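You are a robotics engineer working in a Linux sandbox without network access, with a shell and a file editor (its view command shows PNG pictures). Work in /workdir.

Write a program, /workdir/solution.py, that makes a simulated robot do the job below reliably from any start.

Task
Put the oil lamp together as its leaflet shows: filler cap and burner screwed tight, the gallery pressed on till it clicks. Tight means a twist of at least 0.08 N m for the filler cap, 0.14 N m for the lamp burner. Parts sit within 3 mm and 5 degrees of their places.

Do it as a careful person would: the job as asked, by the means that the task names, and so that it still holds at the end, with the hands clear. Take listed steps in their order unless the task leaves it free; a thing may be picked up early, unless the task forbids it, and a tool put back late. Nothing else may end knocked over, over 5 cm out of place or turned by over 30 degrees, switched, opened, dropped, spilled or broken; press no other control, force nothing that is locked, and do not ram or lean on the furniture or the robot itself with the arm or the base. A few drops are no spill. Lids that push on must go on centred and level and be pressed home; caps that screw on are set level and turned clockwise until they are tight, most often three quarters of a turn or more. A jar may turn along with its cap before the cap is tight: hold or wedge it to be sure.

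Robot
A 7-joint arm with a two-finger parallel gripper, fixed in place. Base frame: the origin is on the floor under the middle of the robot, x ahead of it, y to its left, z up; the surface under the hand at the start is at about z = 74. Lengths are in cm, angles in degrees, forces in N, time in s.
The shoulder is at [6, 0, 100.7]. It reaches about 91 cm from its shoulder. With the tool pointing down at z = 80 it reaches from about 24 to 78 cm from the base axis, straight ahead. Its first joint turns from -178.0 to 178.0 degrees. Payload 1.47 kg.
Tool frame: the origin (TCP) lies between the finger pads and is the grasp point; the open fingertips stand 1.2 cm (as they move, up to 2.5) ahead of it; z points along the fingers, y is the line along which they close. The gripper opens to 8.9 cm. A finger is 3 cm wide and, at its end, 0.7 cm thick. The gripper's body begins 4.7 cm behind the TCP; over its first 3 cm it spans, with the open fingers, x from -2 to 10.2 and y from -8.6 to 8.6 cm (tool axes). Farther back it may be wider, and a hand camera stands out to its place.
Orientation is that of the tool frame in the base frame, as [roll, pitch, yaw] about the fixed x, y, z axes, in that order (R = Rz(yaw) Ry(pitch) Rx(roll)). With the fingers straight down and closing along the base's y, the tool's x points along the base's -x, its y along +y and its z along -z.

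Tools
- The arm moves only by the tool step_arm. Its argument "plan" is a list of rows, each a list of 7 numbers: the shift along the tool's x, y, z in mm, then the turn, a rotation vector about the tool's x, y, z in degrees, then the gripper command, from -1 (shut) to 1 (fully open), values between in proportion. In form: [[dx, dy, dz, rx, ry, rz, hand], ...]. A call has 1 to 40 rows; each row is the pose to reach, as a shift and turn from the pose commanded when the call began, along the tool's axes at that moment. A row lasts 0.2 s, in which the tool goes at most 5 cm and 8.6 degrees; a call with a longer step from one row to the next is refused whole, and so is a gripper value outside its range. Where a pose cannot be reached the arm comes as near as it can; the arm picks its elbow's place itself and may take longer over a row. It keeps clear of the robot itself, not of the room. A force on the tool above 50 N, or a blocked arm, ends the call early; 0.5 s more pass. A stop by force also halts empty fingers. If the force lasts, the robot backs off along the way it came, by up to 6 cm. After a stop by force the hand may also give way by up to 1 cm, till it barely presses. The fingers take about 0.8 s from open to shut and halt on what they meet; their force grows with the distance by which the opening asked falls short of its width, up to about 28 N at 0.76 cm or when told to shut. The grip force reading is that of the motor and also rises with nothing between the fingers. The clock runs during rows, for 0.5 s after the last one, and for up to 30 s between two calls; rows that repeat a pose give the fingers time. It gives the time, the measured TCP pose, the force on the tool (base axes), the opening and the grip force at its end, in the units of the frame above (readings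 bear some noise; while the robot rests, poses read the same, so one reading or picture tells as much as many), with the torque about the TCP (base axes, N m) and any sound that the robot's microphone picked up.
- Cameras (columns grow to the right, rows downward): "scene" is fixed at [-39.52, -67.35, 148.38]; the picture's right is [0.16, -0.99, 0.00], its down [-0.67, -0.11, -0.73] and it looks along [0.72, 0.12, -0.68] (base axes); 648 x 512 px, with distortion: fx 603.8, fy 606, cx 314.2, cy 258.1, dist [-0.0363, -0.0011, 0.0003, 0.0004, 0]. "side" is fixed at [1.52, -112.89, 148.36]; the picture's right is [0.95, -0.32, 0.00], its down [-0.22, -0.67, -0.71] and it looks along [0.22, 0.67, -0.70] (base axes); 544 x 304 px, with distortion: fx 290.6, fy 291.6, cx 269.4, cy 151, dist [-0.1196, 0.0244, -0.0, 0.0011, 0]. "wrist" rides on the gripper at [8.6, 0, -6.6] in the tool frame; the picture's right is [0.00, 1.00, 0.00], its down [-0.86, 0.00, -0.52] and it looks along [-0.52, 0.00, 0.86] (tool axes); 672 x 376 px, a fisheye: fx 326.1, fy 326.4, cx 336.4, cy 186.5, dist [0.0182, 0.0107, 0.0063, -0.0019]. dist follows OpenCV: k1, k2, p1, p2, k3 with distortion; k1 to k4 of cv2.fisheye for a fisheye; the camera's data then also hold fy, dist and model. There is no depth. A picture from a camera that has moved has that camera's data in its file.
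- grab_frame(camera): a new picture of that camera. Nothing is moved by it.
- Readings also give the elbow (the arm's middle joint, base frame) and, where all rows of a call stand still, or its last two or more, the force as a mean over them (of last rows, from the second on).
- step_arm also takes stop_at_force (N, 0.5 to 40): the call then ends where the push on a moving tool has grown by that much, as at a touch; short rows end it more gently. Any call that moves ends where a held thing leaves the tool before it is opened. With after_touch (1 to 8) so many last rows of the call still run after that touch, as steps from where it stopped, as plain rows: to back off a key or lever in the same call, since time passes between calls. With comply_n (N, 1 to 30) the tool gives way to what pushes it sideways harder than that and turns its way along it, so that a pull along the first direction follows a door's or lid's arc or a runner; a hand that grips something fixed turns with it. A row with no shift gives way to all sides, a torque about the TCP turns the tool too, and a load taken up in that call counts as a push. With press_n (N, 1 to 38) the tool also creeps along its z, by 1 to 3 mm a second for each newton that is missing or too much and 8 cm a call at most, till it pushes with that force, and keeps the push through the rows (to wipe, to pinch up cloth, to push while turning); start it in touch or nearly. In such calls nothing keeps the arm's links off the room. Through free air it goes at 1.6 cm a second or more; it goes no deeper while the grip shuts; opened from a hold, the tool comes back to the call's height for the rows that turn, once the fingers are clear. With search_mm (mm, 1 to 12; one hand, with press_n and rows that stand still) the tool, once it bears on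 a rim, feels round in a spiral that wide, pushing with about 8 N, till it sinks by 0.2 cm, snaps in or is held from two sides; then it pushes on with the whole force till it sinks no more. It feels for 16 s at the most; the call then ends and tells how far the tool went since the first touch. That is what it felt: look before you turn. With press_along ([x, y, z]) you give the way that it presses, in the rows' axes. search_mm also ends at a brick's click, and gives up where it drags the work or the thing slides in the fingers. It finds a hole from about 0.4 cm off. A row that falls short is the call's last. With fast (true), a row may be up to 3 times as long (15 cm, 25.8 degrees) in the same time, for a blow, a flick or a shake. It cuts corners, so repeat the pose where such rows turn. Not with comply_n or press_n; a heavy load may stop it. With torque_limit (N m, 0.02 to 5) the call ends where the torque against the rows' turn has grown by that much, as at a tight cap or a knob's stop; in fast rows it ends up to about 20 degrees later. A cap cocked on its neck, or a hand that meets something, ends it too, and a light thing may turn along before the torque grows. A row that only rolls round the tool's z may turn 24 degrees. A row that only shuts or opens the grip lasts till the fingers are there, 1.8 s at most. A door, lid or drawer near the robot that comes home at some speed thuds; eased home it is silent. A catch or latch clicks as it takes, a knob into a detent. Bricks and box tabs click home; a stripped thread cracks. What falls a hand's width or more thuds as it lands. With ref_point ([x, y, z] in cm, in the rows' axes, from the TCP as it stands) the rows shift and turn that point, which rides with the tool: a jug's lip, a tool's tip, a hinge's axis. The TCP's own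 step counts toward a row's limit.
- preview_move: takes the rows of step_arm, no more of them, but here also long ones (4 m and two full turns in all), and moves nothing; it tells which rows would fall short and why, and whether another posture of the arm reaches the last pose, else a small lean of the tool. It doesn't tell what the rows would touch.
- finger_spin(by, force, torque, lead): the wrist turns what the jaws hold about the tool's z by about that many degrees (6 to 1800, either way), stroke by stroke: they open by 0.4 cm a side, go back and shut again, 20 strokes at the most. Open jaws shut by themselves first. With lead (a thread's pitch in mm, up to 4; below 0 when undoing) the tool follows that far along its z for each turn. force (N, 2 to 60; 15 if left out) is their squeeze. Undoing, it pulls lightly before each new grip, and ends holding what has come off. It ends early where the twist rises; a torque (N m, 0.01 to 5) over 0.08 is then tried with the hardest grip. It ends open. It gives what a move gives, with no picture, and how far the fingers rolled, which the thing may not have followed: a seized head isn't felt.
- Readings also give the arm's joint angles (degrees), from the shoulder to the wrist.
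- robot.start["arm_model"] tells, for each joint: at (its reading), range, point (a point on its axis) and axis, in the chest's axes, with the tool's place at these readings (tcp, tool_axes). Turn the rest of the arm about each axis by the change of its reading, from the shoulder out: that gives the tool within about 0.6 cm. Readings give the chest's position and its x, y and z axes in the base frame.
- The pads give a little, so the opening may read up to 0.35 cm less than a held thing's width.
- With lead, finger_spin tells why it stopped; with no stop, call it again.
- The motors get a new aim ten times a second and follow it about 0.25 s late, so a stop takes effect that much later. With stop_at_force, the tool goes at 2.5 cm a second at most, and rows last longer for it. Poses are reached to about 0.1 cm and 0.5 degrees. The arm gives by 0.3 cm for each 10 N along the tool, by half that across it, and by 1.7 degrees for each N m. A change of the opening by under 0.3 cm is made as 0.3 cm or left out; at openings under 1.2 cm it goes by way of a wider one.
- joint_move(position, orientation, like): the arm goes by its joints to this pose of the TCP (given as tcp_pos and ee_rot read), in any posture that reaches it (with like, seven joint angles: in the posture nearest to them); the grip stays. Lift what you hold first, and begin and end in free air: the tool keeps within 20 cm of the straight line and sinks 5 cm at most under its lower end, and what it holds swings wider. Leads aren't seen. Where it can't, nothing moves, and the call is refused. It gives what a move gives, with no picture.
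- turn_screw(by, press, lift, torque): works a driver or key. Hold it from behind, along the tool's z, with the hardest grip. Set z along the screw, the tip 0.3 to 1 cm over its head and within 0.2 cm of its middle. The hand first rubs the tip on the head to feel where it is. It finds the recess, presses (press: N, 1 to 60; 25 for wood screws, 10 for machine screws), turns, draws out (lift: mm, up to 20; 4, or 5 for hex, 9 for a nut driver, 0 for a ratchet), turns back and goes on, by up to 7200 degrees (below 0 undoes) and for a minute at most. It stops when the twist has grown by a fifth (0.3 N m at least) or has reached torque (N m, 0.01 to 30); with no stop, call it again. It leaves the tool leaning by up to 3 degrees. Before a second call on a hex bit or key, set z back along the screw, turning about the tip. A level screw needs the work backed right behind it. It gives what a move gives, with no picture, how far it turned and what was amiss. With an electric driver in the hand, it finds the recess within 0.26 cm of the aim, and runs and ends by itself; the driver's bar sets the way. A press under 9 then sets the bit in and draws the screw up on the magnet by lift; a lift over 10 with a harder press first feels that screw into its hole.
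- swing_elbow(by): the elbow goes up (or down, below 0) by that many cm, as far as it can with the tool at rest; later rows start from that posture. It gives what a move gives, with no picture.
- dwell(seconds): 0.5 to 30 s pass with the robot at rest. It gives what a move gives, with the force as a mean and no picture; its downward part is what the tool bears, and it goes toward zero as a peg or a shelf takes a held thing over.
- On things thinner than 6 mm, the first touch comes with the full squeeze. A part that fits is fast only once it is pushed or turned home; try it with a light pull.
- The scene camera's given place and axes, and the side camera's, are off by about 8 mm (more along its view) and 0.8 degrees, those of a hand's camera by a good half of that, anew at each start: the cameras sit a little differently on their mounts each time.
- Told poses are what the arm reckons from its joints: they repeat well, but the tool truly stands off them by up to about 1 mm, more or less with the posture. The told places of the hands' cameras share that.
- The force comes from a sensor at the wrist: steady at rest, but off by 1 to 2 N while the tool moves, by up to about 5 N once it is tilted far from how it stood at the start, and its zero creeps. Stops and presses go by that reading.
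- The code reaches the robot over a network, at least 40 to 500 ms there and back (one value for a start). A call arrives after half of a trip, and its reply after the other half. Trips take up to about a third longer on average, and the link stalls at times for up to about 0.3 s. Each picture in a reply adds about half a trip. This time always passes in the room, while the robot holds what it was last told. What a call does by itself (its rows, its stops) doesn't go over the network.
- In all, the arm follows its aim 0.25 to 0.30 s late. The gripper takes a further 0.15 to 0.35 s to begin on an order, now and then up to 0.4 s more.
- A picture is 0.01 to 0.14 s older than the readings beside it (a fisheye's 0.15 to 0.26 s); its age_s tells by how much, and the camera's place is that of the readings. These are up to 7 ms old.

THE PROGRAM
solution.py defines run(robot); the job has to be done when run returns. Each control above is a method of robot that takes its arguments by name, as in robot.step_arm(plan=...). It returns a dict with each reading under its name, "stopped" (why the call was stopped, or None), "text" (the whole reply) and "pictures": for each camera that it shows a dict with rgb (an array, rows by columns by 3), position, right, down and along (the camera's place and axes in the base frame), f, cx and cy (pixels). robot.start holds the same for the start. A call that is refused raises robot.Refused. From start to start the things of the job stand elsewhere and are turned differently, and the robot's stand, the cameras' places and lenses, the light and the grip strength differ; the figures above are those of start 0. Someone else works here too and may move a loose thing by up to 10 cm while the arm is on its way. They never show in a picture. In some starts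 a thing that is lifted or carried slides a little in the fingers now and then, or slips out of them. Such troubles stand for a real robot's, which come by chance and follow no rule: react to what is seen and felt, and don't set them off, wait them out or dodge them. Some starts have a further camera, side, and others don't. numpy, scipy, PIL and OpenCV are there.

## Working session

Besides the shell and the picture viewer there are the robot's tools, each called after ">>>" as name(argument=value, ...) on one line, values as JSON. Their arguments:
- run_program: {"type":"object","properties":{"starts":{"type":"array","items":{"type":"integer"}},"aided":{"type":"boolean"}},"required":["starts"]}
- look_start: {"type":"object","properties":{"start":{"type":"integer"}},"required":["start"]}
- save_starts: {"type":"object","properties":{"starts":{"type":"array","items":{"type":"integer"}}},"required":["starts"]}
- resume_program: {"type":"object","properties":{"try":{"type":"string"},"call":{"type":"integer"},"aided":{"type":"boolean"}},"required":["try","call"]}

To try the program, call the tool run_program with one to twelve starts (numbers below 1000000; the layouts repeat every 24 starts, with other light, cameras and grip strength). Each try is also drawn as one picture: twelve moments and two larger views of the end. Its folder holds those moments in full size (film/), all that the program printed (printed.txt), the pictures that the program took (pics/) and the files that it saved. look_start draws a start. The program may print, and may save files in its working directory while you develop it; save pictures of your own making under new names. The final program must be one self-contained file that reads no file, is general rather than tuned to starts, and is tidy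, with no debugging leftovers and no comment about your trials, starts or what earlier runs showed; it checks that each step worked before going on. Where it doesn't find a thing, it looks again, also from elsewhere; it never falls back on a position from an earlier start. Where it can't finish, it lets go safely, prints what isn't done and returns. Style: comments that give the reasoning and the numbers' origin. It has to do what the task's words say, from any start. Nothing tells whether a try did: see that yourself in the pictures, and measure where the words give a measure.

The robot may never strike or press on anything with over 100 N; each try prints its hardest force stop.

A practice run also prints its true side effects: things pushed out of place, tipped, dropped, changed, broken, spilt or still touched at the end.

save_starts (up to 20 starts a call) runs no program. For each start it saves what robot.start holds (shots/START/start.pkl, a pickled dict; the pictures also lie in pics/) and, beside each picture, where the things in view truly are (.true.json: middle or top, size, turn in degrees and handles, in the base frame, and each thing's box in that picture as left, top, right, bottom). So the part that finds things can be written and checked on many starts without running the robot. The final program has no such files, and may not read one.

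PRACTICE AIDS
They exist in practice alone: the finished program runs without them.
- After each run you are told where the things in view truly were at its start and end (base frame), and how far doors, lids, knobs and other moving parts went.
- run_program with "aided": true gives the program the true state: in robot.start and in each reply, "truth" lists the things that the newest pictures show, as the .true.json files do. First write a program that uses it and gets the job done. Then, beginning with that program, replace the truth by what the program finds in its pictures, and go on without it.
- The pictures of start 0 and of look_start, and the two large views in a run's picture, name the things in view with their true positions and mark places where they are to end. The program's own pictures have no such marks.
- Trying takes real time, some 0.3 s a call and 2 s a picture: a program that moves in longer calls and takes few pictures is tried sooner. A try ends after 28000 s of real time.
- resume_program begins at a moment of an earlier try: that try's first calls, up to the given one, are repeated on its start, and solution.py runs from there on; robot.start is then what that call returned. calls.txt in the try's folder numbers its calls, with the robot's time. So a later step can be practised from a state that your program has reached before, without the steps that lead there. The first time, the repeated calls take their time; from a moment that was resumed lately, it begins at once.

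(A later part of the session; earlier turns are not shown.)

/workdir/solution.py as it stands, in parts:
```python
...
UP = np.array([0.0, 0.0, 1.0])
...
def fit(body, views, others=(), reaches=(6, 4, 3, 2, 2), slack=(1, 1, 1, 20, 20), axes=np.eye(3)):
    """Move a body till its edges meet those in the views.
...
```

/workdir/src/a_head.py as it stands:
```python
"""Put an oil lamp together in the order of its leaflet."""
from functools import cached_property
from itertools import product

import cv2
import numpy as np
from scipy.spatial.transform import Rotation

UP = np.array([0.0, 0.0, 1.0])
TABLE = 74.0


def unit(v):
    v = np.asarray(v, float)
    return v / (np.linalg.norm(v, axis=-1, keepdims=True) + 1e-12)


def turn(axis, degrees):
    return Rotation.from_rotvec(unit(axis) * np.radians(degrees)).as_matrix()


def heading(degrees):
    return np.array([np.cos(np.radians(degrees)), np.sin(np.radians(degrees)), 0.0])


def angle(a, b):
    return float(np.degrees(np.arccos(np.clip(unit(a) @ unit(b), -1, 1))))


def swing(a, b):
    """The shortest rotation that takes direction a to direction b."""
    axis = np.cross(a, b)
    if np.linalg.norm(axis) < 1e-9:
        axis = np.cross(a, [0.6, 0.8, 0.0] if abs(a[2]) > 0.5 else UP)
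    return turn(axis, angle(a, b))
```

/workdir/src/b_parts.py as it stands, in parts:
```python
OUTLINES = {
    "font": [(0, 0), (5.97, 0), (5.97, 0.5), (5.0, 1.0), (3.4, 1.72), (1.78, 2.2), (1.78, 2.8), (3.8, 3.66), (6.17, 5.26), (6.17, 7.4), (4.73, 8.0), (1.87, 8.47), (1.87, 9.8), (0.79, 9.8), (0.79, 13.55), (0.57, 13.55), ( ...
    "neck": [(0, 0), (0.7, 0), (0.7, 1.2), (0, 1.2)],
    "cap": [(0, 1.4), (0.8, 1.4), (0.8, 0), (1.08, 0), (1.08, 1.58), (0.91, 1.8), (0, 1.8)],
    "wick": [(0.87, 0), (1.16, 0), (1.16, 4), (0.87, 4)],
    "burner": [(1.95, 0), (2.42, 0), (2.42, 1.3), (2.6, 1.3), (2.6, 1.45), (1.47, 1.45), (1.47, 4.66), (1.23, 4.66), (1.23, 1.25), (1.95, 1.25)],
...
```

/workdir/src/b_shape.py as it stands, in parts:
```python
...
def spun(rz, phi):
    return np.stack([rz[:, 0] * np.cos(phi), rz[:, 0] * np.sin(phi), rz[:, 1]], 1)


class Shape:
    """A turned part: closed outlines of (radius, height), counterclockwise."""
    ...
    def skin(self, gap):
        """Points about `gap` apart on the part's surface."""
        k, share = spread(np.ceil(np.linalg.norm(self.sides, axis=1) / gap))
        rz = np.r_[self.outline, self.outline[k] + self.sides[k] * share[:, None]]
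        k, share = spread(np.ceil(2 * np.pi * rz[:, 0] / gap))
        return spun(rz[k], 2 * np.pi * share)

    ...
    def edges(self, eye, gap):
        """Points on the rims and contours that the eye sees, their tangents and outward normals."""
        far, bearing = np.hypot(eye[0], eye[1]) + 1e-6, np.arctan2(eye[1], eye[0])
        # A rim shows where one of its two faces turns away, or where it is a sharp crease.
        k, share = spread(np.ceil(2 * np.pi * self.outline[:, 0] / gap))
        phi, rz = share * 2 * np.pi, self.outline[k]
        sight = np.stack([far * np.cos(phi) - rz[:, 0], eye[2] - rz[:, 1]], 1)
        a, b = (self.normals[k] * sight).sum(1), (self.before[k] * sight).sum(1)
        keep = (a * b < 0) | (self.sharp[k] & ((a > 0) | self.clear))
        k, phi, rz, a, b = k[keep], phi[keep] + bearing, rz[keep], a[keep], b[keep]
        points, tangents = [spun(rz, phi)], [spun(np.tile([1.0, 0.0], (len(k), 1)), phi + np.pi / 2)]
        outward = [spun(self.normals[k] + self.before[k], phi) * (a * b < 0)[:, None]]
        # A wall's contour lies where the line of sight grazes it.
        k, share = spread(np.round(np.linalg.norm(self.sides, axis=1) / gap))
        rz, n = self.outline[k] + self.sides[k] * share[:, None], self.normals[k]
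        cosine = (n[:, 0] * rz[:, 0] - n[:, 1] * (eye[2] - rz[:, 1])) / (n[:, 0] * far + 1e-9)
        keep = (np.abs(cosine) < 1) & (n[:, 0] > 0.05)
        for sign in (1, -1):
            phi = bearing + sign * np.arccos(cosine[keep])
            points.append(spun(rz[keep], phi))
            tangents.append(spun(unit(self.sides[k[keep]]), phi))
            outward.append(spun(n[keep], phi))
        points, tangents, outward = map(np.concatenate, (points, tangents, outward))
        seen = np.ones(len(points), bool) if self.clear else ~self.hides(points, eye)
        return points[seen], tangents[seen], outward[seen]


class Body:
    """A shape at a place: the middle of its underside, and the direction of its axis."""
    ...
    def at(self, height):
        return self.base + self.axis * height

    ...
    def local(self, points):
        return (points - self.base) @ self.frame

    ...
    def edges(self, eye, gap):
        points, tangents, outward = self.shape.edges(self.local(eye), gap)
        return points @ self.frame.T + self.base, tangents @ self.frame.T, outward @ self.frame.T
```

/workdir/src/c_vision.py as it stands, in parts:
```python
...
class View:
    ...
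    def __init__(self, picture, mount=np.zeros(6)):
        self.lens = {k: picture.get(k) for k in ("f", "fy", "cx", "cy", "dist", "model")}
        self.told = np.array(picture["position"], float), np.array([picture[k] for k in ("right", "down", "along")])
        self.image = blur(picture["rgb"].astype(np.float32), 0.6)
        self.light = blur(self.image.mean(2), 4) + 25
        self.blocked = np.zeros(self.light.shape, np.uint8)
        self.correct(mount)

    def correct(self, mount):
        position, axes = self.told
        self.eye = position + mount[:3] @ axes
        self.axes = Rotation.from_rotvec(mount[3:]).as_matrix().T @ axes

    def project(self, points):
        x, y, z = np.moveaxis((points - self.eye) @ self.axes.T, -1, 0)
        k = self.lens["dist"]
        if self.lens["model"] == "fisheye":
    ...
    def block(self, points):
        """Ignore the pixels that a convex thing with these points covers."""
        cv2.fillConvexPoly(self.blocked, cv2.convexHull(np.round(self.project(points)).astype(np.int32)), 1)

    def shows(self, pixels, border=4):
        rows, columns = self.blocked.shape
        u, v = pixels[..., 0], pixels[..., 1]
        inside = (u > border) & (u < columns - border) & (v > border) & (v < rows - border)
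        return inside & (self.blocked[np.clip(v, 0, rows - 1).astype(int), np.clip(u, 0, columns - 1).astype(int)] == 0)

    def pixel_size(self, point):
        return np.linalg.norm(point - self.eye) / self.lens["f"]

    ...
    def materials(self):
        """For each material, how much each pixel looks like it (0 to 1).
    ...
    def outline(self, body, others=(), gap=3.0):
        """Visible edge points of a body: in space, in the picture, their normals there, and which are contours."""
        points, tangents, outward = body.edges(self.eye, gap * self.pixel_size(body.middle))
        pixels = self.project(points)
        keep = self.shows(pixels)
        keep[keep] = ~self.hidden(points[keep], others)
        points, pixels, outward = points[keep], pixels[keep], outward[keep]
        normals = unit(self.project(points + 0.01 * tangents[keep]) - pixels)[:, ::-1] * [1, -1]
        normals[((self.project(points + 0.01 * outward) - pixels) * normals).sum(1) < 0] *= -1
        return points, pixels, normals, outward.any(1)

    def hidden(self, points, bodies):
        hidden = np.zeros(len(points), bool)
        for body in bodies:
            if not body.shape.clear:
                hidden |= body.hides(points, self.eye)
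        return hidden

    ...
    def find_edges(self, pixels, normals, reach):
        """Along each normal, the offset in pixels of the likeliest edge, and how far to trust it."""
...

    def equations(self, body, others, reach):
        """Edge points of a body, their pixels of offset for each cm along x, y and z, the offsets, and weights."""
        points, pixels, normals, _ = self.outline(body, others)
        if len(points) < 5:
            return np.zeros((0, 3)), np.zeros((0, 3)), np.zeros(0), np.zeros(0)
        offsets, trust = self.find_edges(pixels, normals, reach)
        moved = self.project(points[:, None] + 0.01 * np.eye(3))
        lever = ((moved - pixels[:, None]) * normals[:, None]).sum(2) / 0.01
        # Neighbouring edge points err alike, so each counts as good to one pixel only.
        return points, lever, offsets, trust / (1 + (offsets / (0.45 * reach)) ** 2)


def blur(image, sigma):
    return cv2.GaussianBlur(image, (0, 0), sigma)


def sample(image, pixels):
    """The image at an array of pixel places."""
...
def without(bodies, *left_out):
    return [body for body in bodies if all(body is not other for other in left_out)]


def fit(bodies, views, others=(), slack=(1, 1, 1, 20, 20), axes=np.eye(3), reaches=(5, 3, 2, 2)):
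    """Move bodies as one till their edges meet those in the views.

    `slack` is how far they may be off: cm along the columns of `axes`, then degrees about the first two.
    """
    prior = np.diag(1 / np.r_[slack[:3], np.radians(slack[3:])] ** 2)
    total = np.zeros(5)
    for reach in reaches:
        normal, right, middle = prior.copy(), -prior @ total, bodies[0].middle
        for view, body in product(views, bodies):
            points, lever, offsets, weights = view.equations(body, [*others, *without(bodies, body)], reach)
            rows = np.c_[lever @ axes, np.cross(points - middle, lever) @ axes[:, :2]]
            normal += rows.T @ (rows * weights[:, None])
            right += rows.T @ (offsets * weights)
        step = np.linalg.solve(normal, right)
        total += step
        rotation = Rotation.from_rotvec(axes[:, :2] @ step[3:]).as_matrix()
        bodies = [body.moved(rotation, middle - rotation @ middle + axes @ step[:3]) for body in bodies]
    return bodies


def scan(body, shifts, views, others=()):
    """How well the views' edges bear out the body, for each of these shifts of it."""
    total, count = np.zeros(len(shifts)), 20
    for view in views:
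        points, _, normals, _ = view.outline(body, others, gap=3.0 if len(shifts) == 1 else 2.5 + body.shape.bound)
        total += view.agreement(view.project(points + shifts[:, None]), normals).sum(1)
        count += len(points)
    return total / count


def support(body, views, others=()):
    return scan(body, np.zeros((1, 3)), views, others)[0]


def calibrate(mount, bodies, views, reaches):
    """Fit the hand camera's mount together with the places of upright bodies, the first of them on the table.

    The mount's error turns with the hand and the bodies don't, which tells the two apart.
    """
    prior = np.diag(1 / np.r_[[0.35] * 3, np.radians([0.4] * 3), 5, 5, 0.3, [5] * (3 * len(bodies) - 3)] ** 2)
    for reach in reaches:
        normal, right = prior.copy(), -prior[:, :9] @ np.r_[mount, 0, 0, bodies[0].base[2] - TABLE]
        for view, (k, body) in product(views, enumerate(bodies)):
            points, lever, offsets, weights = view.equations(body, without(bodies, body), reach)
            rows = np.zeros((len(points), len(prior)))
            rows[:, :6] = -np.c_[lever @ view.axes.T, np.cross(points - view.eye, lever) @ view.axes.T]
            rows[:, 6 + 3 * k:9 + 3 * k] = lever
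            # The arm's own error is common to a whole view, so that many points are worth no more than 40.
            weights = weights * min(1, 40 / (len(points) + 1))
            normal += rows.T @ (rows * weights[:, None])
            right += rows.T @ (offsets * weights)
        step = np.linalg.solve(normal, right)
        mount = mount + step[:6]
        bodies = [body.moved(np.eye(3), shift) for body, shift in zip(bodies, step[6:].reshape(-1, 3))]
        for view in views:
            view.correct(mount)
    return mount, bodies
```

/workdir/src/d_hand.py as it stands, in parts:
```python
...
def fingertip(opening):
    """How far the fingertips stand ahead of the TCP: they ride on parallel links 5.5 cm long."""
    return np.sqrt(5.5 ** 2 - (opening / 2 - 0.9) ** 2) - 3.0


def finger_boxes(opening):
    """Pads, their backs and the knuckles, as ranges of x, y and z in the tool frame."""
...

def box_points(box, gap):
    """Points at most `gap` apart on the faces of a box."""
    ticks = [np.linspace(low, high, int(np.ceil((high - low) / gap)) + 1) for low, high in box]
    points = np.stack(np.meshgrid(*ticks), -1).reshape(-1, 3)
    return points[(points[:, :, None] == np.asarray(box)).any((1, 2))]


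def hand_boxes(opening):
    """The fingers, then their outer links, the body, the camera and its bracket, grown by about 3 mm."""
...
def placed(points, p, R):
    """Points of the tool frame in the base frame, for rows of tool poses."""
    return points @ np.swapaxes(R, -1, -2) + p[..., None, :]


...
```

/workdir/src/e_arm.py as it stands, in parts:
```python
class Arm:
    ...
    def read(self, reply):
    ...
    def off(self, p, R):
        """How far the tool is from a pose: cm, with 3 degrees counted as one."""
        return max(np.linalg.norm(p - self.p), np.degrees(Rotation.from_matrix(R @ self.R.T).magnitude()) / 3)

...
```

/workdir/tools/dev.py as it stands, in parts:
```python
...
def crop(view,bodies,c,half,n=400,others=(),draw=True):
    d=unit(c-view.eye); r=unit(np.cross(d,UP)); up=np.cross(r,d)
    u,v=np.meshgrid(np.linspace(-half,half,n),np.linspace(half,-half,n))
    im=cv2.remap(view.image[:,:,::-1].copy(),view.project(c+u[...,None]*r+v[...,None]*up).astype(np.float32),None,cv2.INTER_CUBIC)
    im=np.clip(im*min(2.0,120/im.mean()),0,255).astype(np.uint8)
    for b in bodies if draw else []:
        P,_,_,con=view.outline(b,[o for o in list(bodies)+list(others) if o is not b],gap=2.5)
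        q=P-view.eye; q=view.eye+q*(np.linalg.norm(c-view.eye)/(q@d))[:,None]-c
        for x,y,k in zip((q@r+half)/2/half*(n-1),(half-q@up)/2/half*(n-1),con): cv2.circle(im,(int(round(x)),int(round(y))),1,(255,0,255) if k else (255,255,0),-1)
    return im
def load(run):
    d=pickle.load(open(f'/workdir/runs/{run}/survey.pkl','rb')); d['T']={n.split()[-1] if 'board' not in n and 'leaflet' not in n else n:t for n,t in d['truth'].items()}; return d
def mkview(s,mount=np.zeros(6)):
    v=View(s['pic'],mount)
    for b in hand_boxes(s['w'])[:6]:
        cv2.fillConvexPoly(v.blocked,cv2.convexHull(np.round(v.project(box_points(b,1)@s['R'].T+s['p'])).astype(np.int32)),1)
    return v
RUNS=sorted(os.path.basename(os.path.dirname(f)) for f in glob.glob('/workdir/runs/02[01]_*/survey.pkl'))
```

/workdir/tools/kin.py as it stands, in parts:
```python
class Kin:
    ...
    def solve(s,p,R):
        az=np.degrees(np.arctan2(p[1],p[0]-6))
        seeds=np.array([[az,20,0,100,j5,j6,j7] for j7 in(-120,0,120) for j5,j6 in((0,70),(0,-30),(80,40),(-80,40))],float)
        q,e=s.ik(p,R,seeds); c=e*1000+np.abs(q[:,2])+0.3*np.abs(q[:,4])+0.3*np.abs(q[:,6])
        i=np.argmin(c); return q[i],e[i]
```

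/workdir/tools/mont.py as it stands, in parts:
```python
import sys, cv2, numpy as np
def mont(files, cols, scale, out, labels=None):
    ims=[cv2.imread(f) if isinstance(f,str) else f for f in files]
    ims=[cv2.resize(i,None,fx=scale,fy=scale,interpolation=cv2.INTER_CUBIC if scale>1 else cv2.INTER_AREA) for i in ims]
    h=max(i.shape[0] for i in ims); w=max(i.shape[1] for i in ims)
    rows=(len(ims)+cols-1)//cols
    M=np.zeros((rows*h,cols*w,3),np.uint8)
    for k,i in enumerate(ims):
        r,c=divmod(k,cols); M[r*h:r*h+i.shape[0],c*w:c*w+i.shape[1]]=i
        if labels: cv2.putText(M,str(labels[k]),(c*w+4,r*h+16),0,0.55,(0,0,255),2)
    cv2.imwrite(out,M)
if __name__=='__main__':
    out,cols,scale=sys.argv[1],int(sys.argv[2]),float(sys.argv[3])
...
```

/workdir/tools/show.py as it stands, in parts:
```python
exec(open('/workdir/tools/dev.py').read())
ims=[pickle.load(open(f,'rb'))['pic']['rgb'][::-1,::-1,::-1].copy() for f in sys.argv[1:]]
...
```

View /workdir/v/a.png

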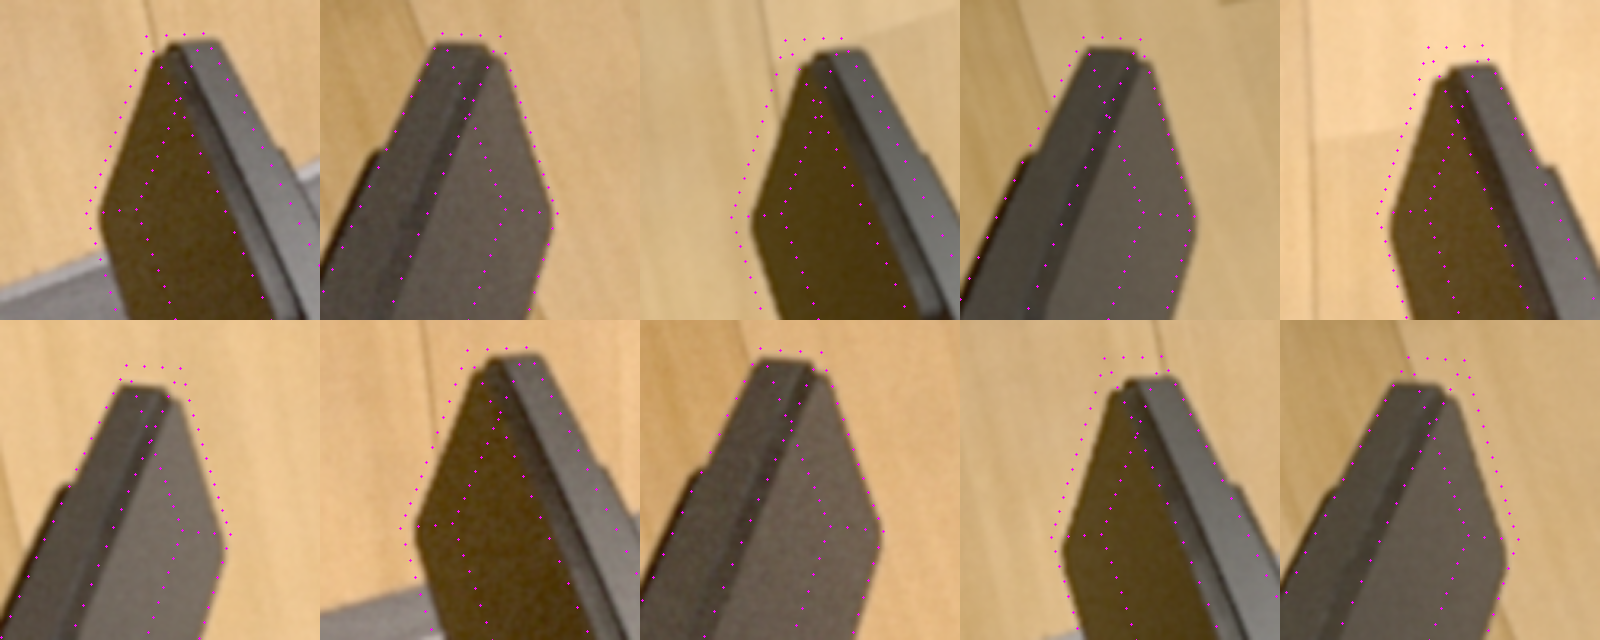

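```bash
cd /workdir; python3 - <<'EOF'
s=open('src/c_vision.py').read()
old=s[s.index("    def equations(self"):s.index("def blur(")]
s=s.replace(old,'''    def equations(self, points, pixels, normals, reach):
        """For edge points: their pixels of offset for each cm along x, y and z, the offsets found, and weights."""
        if len(points) == 0:
            return np.zeros((0, 3)), np.zeros(0), np.zeros(0)
        offsets, trust = self.find_edges(pixels, normals, reach)
        moved = self.project(points[:, None] + 0.01 * np.eye(3))
        lever = ((moved - pixels[:, None]) * normals[:, None]).sum(2) / 0.01
        # Neighbouring edge points err alike, so each counts as good to one pixel only.
        return lever, offsets, trust / (1 + (offsets / (0.45 * reach)) ** 2)


''')
old=s[s.index("        pixels = self.project(points)\n        keep = self.shows"):s.index("    def hidden(")]
s=s.replace(old,'''        keep = self.shows(self.project(points))
        keep[keep] = ~self.hidden(points[keep], others)
        return self.trace(points[keep], tangents[keep])

    def trace(self, points, tangents):
        pixels = self.project(points)
        return points, pixels, unit(self.project(points + 0.01 * tangents) - pixels)[:, ::-1] * [1, -1]

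''')
s=s.replace('''in space, in the picture, their normals there, and which are contours."""
        points, tangents, outward = body''','''in space, in the picture, and their normals there."""
        points, tangents = body''')
s=s.replace('''            points, lever, offsets, weights = view.equations(body, [*others, *without(bodies, body)], reach)
''','''            points, pixels, normals = view.outline(body, [*others, *without(bodies, body)])
            lever, offsets, weights = view.equations(points, pixels, normals, reach)
''')
s=s.replace("points, _, normals, _ = view.outline","points, _, normals = view.outline")
s=s[:s.index("def calibrate(")]+'''def calibrate(mount, bodies, views, reaches, with_pads):
    """Fit the hand camera's mount together with the places of upright bodies, the first of them on the table.

    The mount's error turns with the hand and the bodies don't, which tells the two apart.
    The finger pads, close to the lens, then tell a shift of the camera from a turn.
    """
    prior = np.diag(1 / np.r_[0.35, 0.35, 0.6, np.radians([0.4] * 3), 5, 5, 0.3, [5] * (3 * len(bodies) - 3)] ** 2)
    for reach in reaches:
        normal, right = prior.copy(), -prior[:, :9] @ np.r_[mount, 0, 0, bodies[0].base[2] - TABLE]
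        for view, k in product(views, range(-with_pads, len(bodies))):
            traced = view.outline(bodies[k], without(bodies, bodies[k])) if k >= 0 else view.trace(*view.pads)
            lever, offsets, weights = view.equations(*traced, reach if k >= 0 else 1.5 * reach)
            rows = np.zeros((len(lever), len(prior)))
            rows[:, :6] = -np.c_[lever @ view.axes.T, np.cross(traced[0] - view.eye, lever) @ view.axes.T]
            if k >= 0:
                rows[:, 6 + 3 * k:9 + 3 * k] = lever
            # The arm's own error is common to a whole view, so its many points are worth only a few.
            weights = weights * min(1, (40 if k >= 0 else 8) / (len(lever) + 1))
            normal += rows.T @ (rows * weights[:, None])
            right += rows.T @ (offsets * weights)
        step = np.linalg.solve(normal, right)
        mount = mount + step[:6]
        bodies = [body.moved(np.eye(3), shift) for body, shift in zip(bodies, step[6:].reshape(-1, 3))]
        for view in views:
            view.correct(mount)
    return mount, bodies
'''
s=s.replace('''        self.correct(mount)

    def correct''','''        self.correct(mount)

    def add_fingers(self, p, R, opening):
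        """Note where the hand's own fingers are in a picture of its camera."""
        for box in finger_boxes(opening + 0.0):
            self.block(placed(box_points(box + [-0.12, 0.12], 9), p, R))
        points, tangents = pad_edges(opening)
        self.pads = placed(points, p, R), tangents @ R.T

    def correct''').replace('opening + 0.0','opening')
open('src/c_vision.py','w').write(s)
s=open('src/b_shape.py').read()
s=s.replace(''', their tangents and outward normals."""''',''', and their tangents."""''')
s=s.replace('''        k, phi, rz, a, b = k[keep], phi[keep] + bearing, rz[keep], a[keep], b[keep]
        points, tangents = [spun(rz, phi)], [spun(np.tile([1.0, 0.0], (len(k), 1)), phi + np.pi / 2)]
        outward = [spun(self.normals[k] + self.before[k], phi) * (a * b < 0)[:, None]]
''','''        phi = phi[keep] + bearing
        points, tangents = [spun(rz[keep], phi)], [np.c_[-np.sin(phi), np.cos(phi), 0 * phi]]
''')
s=s.replace("            outward.append(spun(n[keep], phi))\n","")
s=s.replace("points, tangents, outward = map(np.concatenate, (points, tangents, outward))","points, tangents = np.concatenate(points), np.concatenate(tangents)")
s=s.replace("return points[seen], tangents[seen], outward[seen]","return points[seen], tangents[seen]")
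s=s.replace('''        points, tangents, outward = self.shape.edges(self.local(eye), gap)
        return points @ self.frame.T + self.base, tangents @ self.frame.T, outward @ self.frame.T''','''        points, tangents = self.shape.edges(self.local(eye), gap)
        return points @ self.frame.T + self.base, tangents @ self.frame.T''')
open('src/b_shape.py','w').write(s)
s=open('src/d_hand.py').read()
s=s.replace('''def box_points(''','''PAD = [0.1, -1.4, 1.4, 0.7]


def pad_edges(opening):
    """Points and tangents on the four straight edges of each open fingertip that its camera sees against the room."""
    ends = np.array([[(-1.1, PAD[0], 0), (1.0, PAD[0], 0)], [(PAD[1], 0, -2.4), (PAD[1], 0, -0.5)],
                     [(PAD[2], 0.35, 0), (PAD[2], 0.6, 0)], [(1.4, PAD[3], -0.8), (1.4, PAD[3], -0.2)]])
    ends = ends + [0, opening / 2, fingertip(opening)]
    starts, stops = np.r_[ends, ends * [1, -1, 1]].transpose(1, 0, 2)
    points = np.linspace(starts, stops, 6)
    return points.reshape(-1, 3), np.tile(unit(stops - starts), (6, 1))


def box_points(''')
open('src/d_hand.py','w').write(s)
s=open('tools/dev.py').read()
s=s.replace("""    for b in hand_boxes(s['w'])[:6]:
        cv2.fillConvexPoly(v.blocked,cv2.convexHull(np.round(v.project(box_points(b,1)@s['R'].T+s['p'])).astype(np.int32)),1)
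""","""    v.add_fingers(s['p'],s['R'],s['w'])
""").replace("P,_,_,con=view.outline(b,[o for o in list(bodies)+list(others) if o is not b],gap=2.5)","P,_,_=view.outline(b,[o for o in list(bodies)+list(others) if o is not b],gap=2.5); con=np.ones(len(P))")
open('tools/dev.py','w').write(s)
EOF
cat > /tmp/k.py <<'EOF'
exec(open('/workdir/tools/dev.py').read())
S={n:Shape(o) for n,o in OUTLINES.items()}
M=pickle.load(open('v/mounts.pkl','rb')); D={r:load(r) for r in RUNS if r.startswith('021')}
for it in range(3):
  res=[]
  for run,d in D.items():
    rr=[]
    for s in d['shots'][2:8]:
        v=mkview(s,M[run]); lever,off,w=v.equations(*v.trace(*v.pads),8 if it==0 else 6)
        lv=(lever@s['R']).reshape(6,8,3); lv[:,4:,1]*=-1
        k=np.array([1,0,0,1]*2); l=np.take_along_axis(lv,np.broadcast_to(k[None,:,None],(6,8,1)),2)[...,0]
        rr.append(np.median(off.reshape(6,8)/l,0))
    res.append(np.median(rr,0))
  res=np.array(res); e=(res[:,:4]+res[:,4:])/2; print(np.median(e,0),e.std(0),(res[:,:4]-res[:,4:]).mean(0)/2)
  PAD=list(np.array(PAD)+e.mean(0)); print(PAD)
for run,d in D.items():
    T=d['T']; V=[mkview(s) for s in d['shots']]; t=time.time()
    f=np.r_[T['font']['centre'][:2],74]
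    m,B=calibrate(np.zeros(6),[Body(S['font'],f+[.4,-.3,0])],V,(12,8,5,3),False)
    m,B=calibrate(m,B,V,(5,3,2,2),True); t=time.time()-t
    b=B[0]; B=B+[Body(S[n],np.array(T[n]['centre'])-UP*S[n].height/2) for n in ('shade','burner','gallery','cap','wick') if T[n]['tilt']==0]
    m2,B2=calibrate(m,B,V,(4,3,2,2),True)
    print(run,m[:3],np.degrees(m[3:]),b.base-f,'|',m2[:3]-m[:3],np.degrees(m2[3:]-m[3:]),B2[0].base-f,np.abs([x.base-y.base for x,y in zip(B2[1:],B[1:])]).max(0).round(2),round(t,1))
EOF
python3 /tmp/k.py | sed 's/  */ /g'
```

```text
[ 0.025 -0.038 -0.107 0.133] [0.028 0.029 0.057 0.042] [0.045 0.097 0. 0.03 ]
[np.float64(0.12074045772060357), np.float64(-1.431653308178047), np.float64(1.31003141820373), np.float64(0.8215573350009466)]
[ 0.004 -0.006 -0.026 0.014] [0.028 0.03 0.059 0.022] [0.044 0.097 0.001 0.043]
[np.float64(0.12081907156241743), np.float64(-1.431197387074591), np.float64(1.3065408539419197), np.float64(0.8358662162317085)]
[ 0.004 -0.006 -0.022 -0. ] [0.028 0.03 0.059 0.022] [0.045 0.097 0. 0.043]
[np.float64(0.1209483740462586), np.float64(-1.43118996160786), np.float64(1.3067310433055346), np.float64(0.8359783304732681)]
021_start13 [-0.332 0.089 -0.19 ] [ 0.204 -0.589 0.165] [-0.011 -0.04 0.106] | [ 0.011 -0.022 0.001] [-0.1 -0.035 0.003] [-0.025 -0.019 0.117] [0.1 0.06 0.13] 0.3
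021_start14 [-0.349 0.32 -0.634] [-0.169 0.301 0.103] [-0.014 -0.098 0.165] | [ 0.013 -0.009 -0.007] [-0.037 0.002 0.005] [-0.025 -0.105 0.17 ] [0.03 0.1 0.21] 0.3
021_start17 [ 0.03 -0.195 -1.271] [ 0.076 0.285 -0.312] [ 0.025 -0.019 0.037] | [ 0.002 -0.01 0.001] [-0.064 -0.002 -0.007] [ 0.006 -0.016 0.055] [0.08 0.04 0.11] 0.3
021_start18 [-0.271 -0.16 0.301] [ 0.015 -0.093 -0.105] [ 0.087 -0.092 0.108] | [-0.002 -0.004 0.009] [-0.039 -0. -0.04 ] [ 0.078 -0.071 0.107] [0.07 0.09 0.14] 0.2
021_start21 [ 0.141 0.283 -0.488] [ 0.347 -0.097 -0.355] [-0.034 -0.027 0.069] | [ 0.003 -0.005 -0.006] [-0.049 -0.03 -0.058] [-0.032 -0.009 0.09 ] [0.06 0.07 0.23] 0.3
021_start22 [-0.516 -0.153 0.329] [-0.144 0.349 -0.103] [ 0.058 -0.042 0.065] | [ 0.008 -0.003 0. ] [-0.035 -0.025 -0.028] [ 0.047 -0.035 0.072] [0.06 0.1 0.11] 0.3
021_start23 [-0.344 -0.018 -0.24 ] [-0.005 0.326 0.037] [-0.055 -0.127 0.082] | [ 0.008 -0.002 -0.002] [-0.017 -0.03 -0.031] [-0.06 -0.118 0.084] [0.06 0.09 0.07] 0.3
021_start24 [-0.34 -0.095 -0.057] [-0.33 -0.193 -0.361] [ 0.067 -0.011 0.075] | [-0.002 -0.014 0.006] [-0.086 0.001 -0.023] [0.05 0.007 0.098] [0.09 0.09 0.15] 0.3
021_start28 [-0.59 0.042 0.142] [ 0.02 0.175 -0.112] [0.103 0.053 0.052] | [-0.007 -0.01 0.005] [-0.06 0.004 -0.018] [0.092 0.067 0.06 ] [0.09 0.16 0.11] 0.3
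021_start29 [0.481 0.405 0.074] [ 0.07 -0.061 0.131] [-0.024 -0.022 0.013] | [-0.004 -0.006 0.008] [-0.049 0.013 0.005] [-0.041 -0.024 0.015] [0.1 0.1 0.12] 0.3
021_start33 [-0.014 0.434 0.009] [-0.04 -0.103 -0.013] [ 0.112 -0.09 0.223] | [ 0.006 0. -0.004] [-0.011 -0.016 -0.016] [ 0.105 -0.088 0.224] [0.11 0.08 0.21] 0.3
```

```bash
cd /workdir; rm src/b_parts.py; python3 - <<'EOF'
s=open('src/d_hand.py').read()
old=s[s.index("PAD = "):s.index("def box_points")]
s=s.replace(old,'''def pad_edges(opening):
    """Points and tangents on the straight edges of the open fingertips that the hand's camera sees against the room."""
    ends = np.array([[(-1.1, 0.12, 0), (1.0, 0.12, 0)], [(-1.43, 0, -2.4), (-1.43, 0, -0.5)],
                     [(1.3, 0.35, 0), (1.3, 0.6, 0)], [(1.4, 0.83, -0.8), (1.4, 0.83, -0.2)]])
    ends = ends + [0, opening / 2, fingertip(opening)]
    starts, stops = (np.r_[ends, ends * [1, -1, 1]] + [0, 0.05, 0]).transpose(1, 0, 2)
    return np.linspace(starts, stops, 6).reshape(-1, 3), np.tile(unit(stops - starts), (6, 1))


''')
open('src/d_hand.py','w').write(s)
EOF
cat > src/f_parts.py <<'EOF'


@dataclass(eq=False)
class Part:
    """A part of the lamp. Its heights count from its underside, `meets` and `seat` from the font's."""

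    name: str
    material: str
    shape: Shape
    grip: tuple = None  # width, lowest and highest point of the wall that the fingers take
    meets: float = 0.0  # where its underside first comes to a tight passage
    seat: float = 0.0  # where its underside ends
    twist: float = 0.0  # N m that it is tightened with, if it screws on


# The outlines are measured in close pictures of the hand's camera; they are good to about 0.2 mm.
FONT = Part("font", "brass", Shape([
    (0, 0), (5.97, 0), (5.97, 0.5), (5.0, 1.0), (3.4, 1.72), (1.78, 2.2), (1.78, 2.8), (3.8, 3.66), (6.17, 5.26),
    (6.17, 7.4), (4.73, 8.0), (1.87, 8.47), (1.87, 9.8), (0.79, 9.8), (0.79, 13.55), (0.57, 13.55), (0.57, 10), (0, 10)]))
NECK = Shape([(0, 0), (0.7, 0), (0.7, 1.2), (0, 1.2)])
CAP = Part("filler cap", "brass", Shape([
    (0, 1.4), (0.8, 1.4), (0.8, 0), (1.08, 0), (1.08, 1.58), (0.91, 1.8), (0, 1.8)]),
    (2.17, 0.0, 1.6), 9.15, 8.2, 0.12)
WICK = Part("wick", "pale", Shape([(0.87, 0), (1.16, 0), (1.16, 4), (0.87, 4)]), (2.31, 0.0, 4.0), 13.55, 9.8)
BURNER = Part("burner", "brass", Shape([
    (1.95, 0), (2.42, 0), (2.42, 1.3), (2.6, 1.3), (2.6, 1.45), (1.47, 1.45), (1.47, 4.66), (1.23, 4.66),
    (1.23, 1.25), (1.95, 1.25)]), (2.93, 1.45, 4.66), 12.55, 8.67, 0.2)
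RING = Part("shade ring", "dark", Shape(
    [(6.0, 0.67), (6.88, 0.67), (6.88, 1.98), (6.65, 1.98), (6.65, 0.9), (6.0, 0.9)],
    [(1.55, 0), (2.41, 0), (2.41, 0.3), (1.55, 0.3)]), (0.3, 0.9, 1.98), 13.33, 10.12)
GALLERY = Part("gallery", "brass", Shape([
    (1.53, 0), (1.85, 0), (1.85, 1.2), (2.55, 1.2), (2.55, 2.95), (2.28, 2.95), (2.28, 1.47), (1.53, 1.47)]),
    (5.09, 1.2, 2.95), 13.33, 10.62)
SPREADER = Part("flame spreader", "pale", Shape([
    (0, 0), (0.49, 0), (0.49, 1.6), (0.78, 1.6), (0.78, 2.0), (0.94, 2.12), (0.94, 3.15), (0.75, 3.4), (0, 3.4)]),
    (1.87, 2.12, 3.15), 13.55, 12.0)
CHIMNEY = Part("chimney", "glass", Shape([
    (0, 0), (2.18, 0), (2.18, 2.6), (2.47, 4.06), (2.62, 5.5), (2.46, 7.24), (1.93, 10.34), (1.82, 14.5), (0, 14.5)],
    clear=True), (3.78, 10.5, 14.5), 13.57, 12.07)
SHADE = Part("shade", "pale", Shape([
    (6.16, 0), (6.49, 0), (6.47, 1.62), (5.98, 3.86), (4.81, 6.0), (3.25, 7.3), (3.25, 9.0), (2.89, 9.0),
    (2.89, 7.3), (5.6, 4.1)]), (6.5, 7.3, 9.0), 12.1, 11.07)
COVER = Part("dust cover", "brass", Shape([
    (0, 0), (1.5, 0), (1.5, 0.7), (2.22, 0.7), (2.22, 0.92), (0.7, 1.2), (0.7, 2.6), (0, 2.8)]),
    (1.39, 1.2, 2.6), 26.57, 25.85)
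LEAFLET_ORDER = CAP, WICK, BURNER, RING, GALLERY, SPREADER, CHIMNEY, SHADE, COVER
EOF
cat > src/g_find.py <<'EOF'


class Chart:
    """A raster over the table: columns run along its front edge, rows away from the robot."""

    CELL = 0.4

    def __init__(self, origin, bearing):
        self.axes = np.array([heading(bearing + 90), heading(bearing)])
        self.corner = origin * [1, 1, 0] + np.array([-75.0, 15.0]) @ self.axes
        steps = np.stack(np.meshgrid(np.arange(0, 150, self.CELL), np.arange(0, 100, self.CELL)), -1)
        self.points = self.corner + steps @ self.axes

    def read(self, raster, points):
        cells = ((points - self.corner) @ self.axes.T / self.CELL + 0.5).astype(int)
        return raster[np.clip(cells[..., 1], 0, len(raster) - 1), np.clip(cells[..., 0], 0, raster.shape[1] - 1)]

    def votes(self, views, height):
        """For each material, the share of the views that see it at this height; steep views count most."""
        points = self.points + UP * height
        sums, count = {}, 0.05
        for view in views:
            pixels = view.project(points)
            weight = view.shows(pixels) * unit(view.eye - points)[..., 2] ** 3
            count = count + weight
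            for name, looks in view.materials.items():
                sums[name] = sums.get(name, 0) + sample(looks, pixels) * weight
        return {name: (total / count).astype(np.float32) for name, total in sums.items()}

    def peaks(self, raster, size, least):
        """Places of the raster's local highs after a blur of this size, the highest first."""
        smooth = blur(raster, size / self.CELL)
        tops = (smooth == cv2.dilate(smooth, np.ones((7, 7)))) & (smooth > least)
        return self.points[tops][np.argsort(-smooth[tops])]


def best_views(views, point, others, count):
    """The nearest views that have the point in plain sight."""
    good = [v for v in views if v.shows(v.project(point), 12) and not v.hidden(point[None], others)[0]]
    return sorted(good, key=lambda v: v.pixel_size(point))[:count]


def resting_tilts(shape):
    """Tilts at which a shape lies on a side of its hull, and two at which it may lean on a board's edge."""
    hull = cv2.convexHull(np.r_[shape.outline, shape.outline * [-1, 1]].astype(np.float32))[:, 0]
    sides = np.roll(hull, -1, 0) - hull
    wide = sides[(sides[:, 1] >= 0) & (np.linalg.norm(sides, axis=1) > 0.22 * shape.height)]
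    return {0, 14, 28, *(round(tilt / 5) * 5 for tilt in np.degrees(np.arctan2(wide[:, 1], wide[:, 0])))}


def resting(shape, axis, place):
    """The shape with its middle over `place` and its lowest point at the height of `place`."""
    low = (shape.outline[:, 1] * axis[2] - shape.outline[:, 0] * np.hypot(*axis[:2])).min()
    return Body(shape, place - axis * [1, 1, 0] * shape.height / 2 - UP * low, axis)


def likeness(part, body, views, others):
    """How surely the views show the part as this body: by its edges and, but for glass, by its colour."""
    score, looks = support(body, views, others), []
    if part.shape.clear:
        return score
    points = placed(part.shape.skin(part.shape.bound / 3), body.base, body.frame)
    for view in views:
        pixels = view.project(points)
        pixels = pixels[view.shows(pixels) & ~view.hidden(points, others)]
        # Hollows and the underside lie in shadow.
        looks += list(np.maximum(sample(view.materials[part.material], pixels), 0.5 * sample(view.materials["dark"], pixels)))
    return score * min(1, np.mean(looks) / 0.5) if looks else 0.0


def open_end_down(cap, views):
    """The cap, turned end for end if its darker end isn't the open one: its outline hardly tells them apart."""
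    def darkness(body):
        rim, hole = (placed(spun(np.tile([r, 0.0], (12, 1)), np.arange(12) * np.pi / 6), body.base, body.frame)
                     for r in (0.93, 0.4))
        return sum(np.log(sample(v.image[..., 0], v.project(rim)).mean() / sample(v.image[..., 0], v.project(hole)).mean()) - 0.08
                   for v in views if angle(v.eye - body.base, -body.axis) < 68)

    flipped = Body(cap.shape, cap.at(cap.shape.height), -cap.axis)
    return max(cap, flipped, key=darkness)


def search(part, places, radius, tilts, views, others):
    """The likeliest body of the part within `radius` of any of the places, at any of the tilts, and its likeness."""
    shape, ticks = part.shape, np.arange(-radius, radius + 0.1, 0.3)
    # A part rests on the table, on a board 1 cm thick, or on both.
    shifts = np.stack(np.meshgrid(ticks, ticks, [0.0, 1.0] if tilts == {0} else [0.0, 0.5, 1.0]), -1).reshape(-1, 3)
    found = []
    for place in places:
        seen_by = best_views(views, place + UP * (TABLE + 2), others, 4)
        for tilt in tilts if len(seen_by) > 1 else ():
            for yaw in np.linspace(0, 360, int(np.sin(np.radians(tilt)) * (16 + 3 * shape.bound)) + 1, endpoint=False):
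                body = resting(shape, turn(heading(yaw), tilt) @ UP, place + UP * TABLE)
                scores = scan(body, shifts, seen_by, others)
                found.append((scores.max(), body.moved(np.eye(3), shifts[scores.argmax()])))
    best = 0.0, None
    for _, body in sorted(found, key=lambda entry: -entry[0])[:8]:
        seen_by = best_views(views, body.middle, others, 6)
        body = fit([body], seen_by, others, reaches=(3, 2, 2))[0]
        if part is CAP:
            body = fit([open_end_down(body, seen_by)], seen_by, others, reaches=(2, 2))[0]
        best = max(best, (likeness(part, body, seen_by, others), body), key=lambda entry: entry[0])
    return best
EOF
sed -i 's/^from functools import cached_property/from dataclasses import dataclass\nfrom functools import cached_property/' src/a_head.py
cat > tools/det.py <<'EOF'
exec(open('/workdir/tools/dev.py').read())
KEY={FONT:'font',CAP:'cap',WICK:'wick',BURNER:'burner',RING:'ring',GALLERY:'gallery',SPREADER:'spreader',CHIMNEY:'chimney',SHADE:'shade',COVER:'cover'}
def prep(run):
    d=load(run); T=d['T']; V=[mkview(s) for s in d['shots']]
    f=np.r_[T['font']['centre'][:2],74]
    m,B=calibrate(np.zeros(6),[Body(FONT.shape,f+[.4,-.3,0])],V,(12,8,5,3),False)
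    m,B=calibrate(m,B,V,(5,3,2,2),True)
    a,b=(np.array(T[k]['centre']) for k in ('shade board','burner board'))
    return d,T,V,B[0],Chart(np.array([6.,0,0]),np.degrees(np.arctan2(*(b-a)[1::-1]))-90)
EOF
cat > /tmp/k.py <<'EOF'
exec(open('/workdir/tools/det.py').read())
print({p.name:sorted(resting_tilts(p.shape)) for p in LEAFLET_ORDER})
ims=[]
for run in ['021_start24','021_start14','021_start17','021_start29']:
    d,T,V,font,C=prep(run); t=time.time(); v=C.votes(V,TABLE+1.7); print(time.time()-t)
    ims.append((np.dstack([v['pale'],v['brass'],v['dark']])*255).astype(np.uint8)[::-1,::-1].copy())
    v=C.votes(V,TABLE+.3); ims.append((np.dstack([v['pale'],v['green'],v['wood']])*255).astype(np.uint8)[::-1,::-1].copy())
mont(ims,4,1.1,'v/a.png')
EOF
python3 /tmp/k.py
```

```text
{'filler cap': [0, 14, 28, 90, 180], 'wick': [0, 14, 28, 90, 180], 'burner': [0, 14, 28, 80, 110, 180], 'shade ring': [0, 10, 14, 28, 90, 180], 'gallery': [0, 14, 28, 60, 90, 180], 'flame spreader': [0, 14, 28, 80, 90, 180], 'chimney': [0, 14, 28, 85, 95, 180], 'shade': [0, 14, 28, 100, 120, 180], 'dust cover': [0, 14, 28, 45, 130, 165]}
0.19730830192565918
0.16994929313659668
0.17217040061950684
0.16693592071533203
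```

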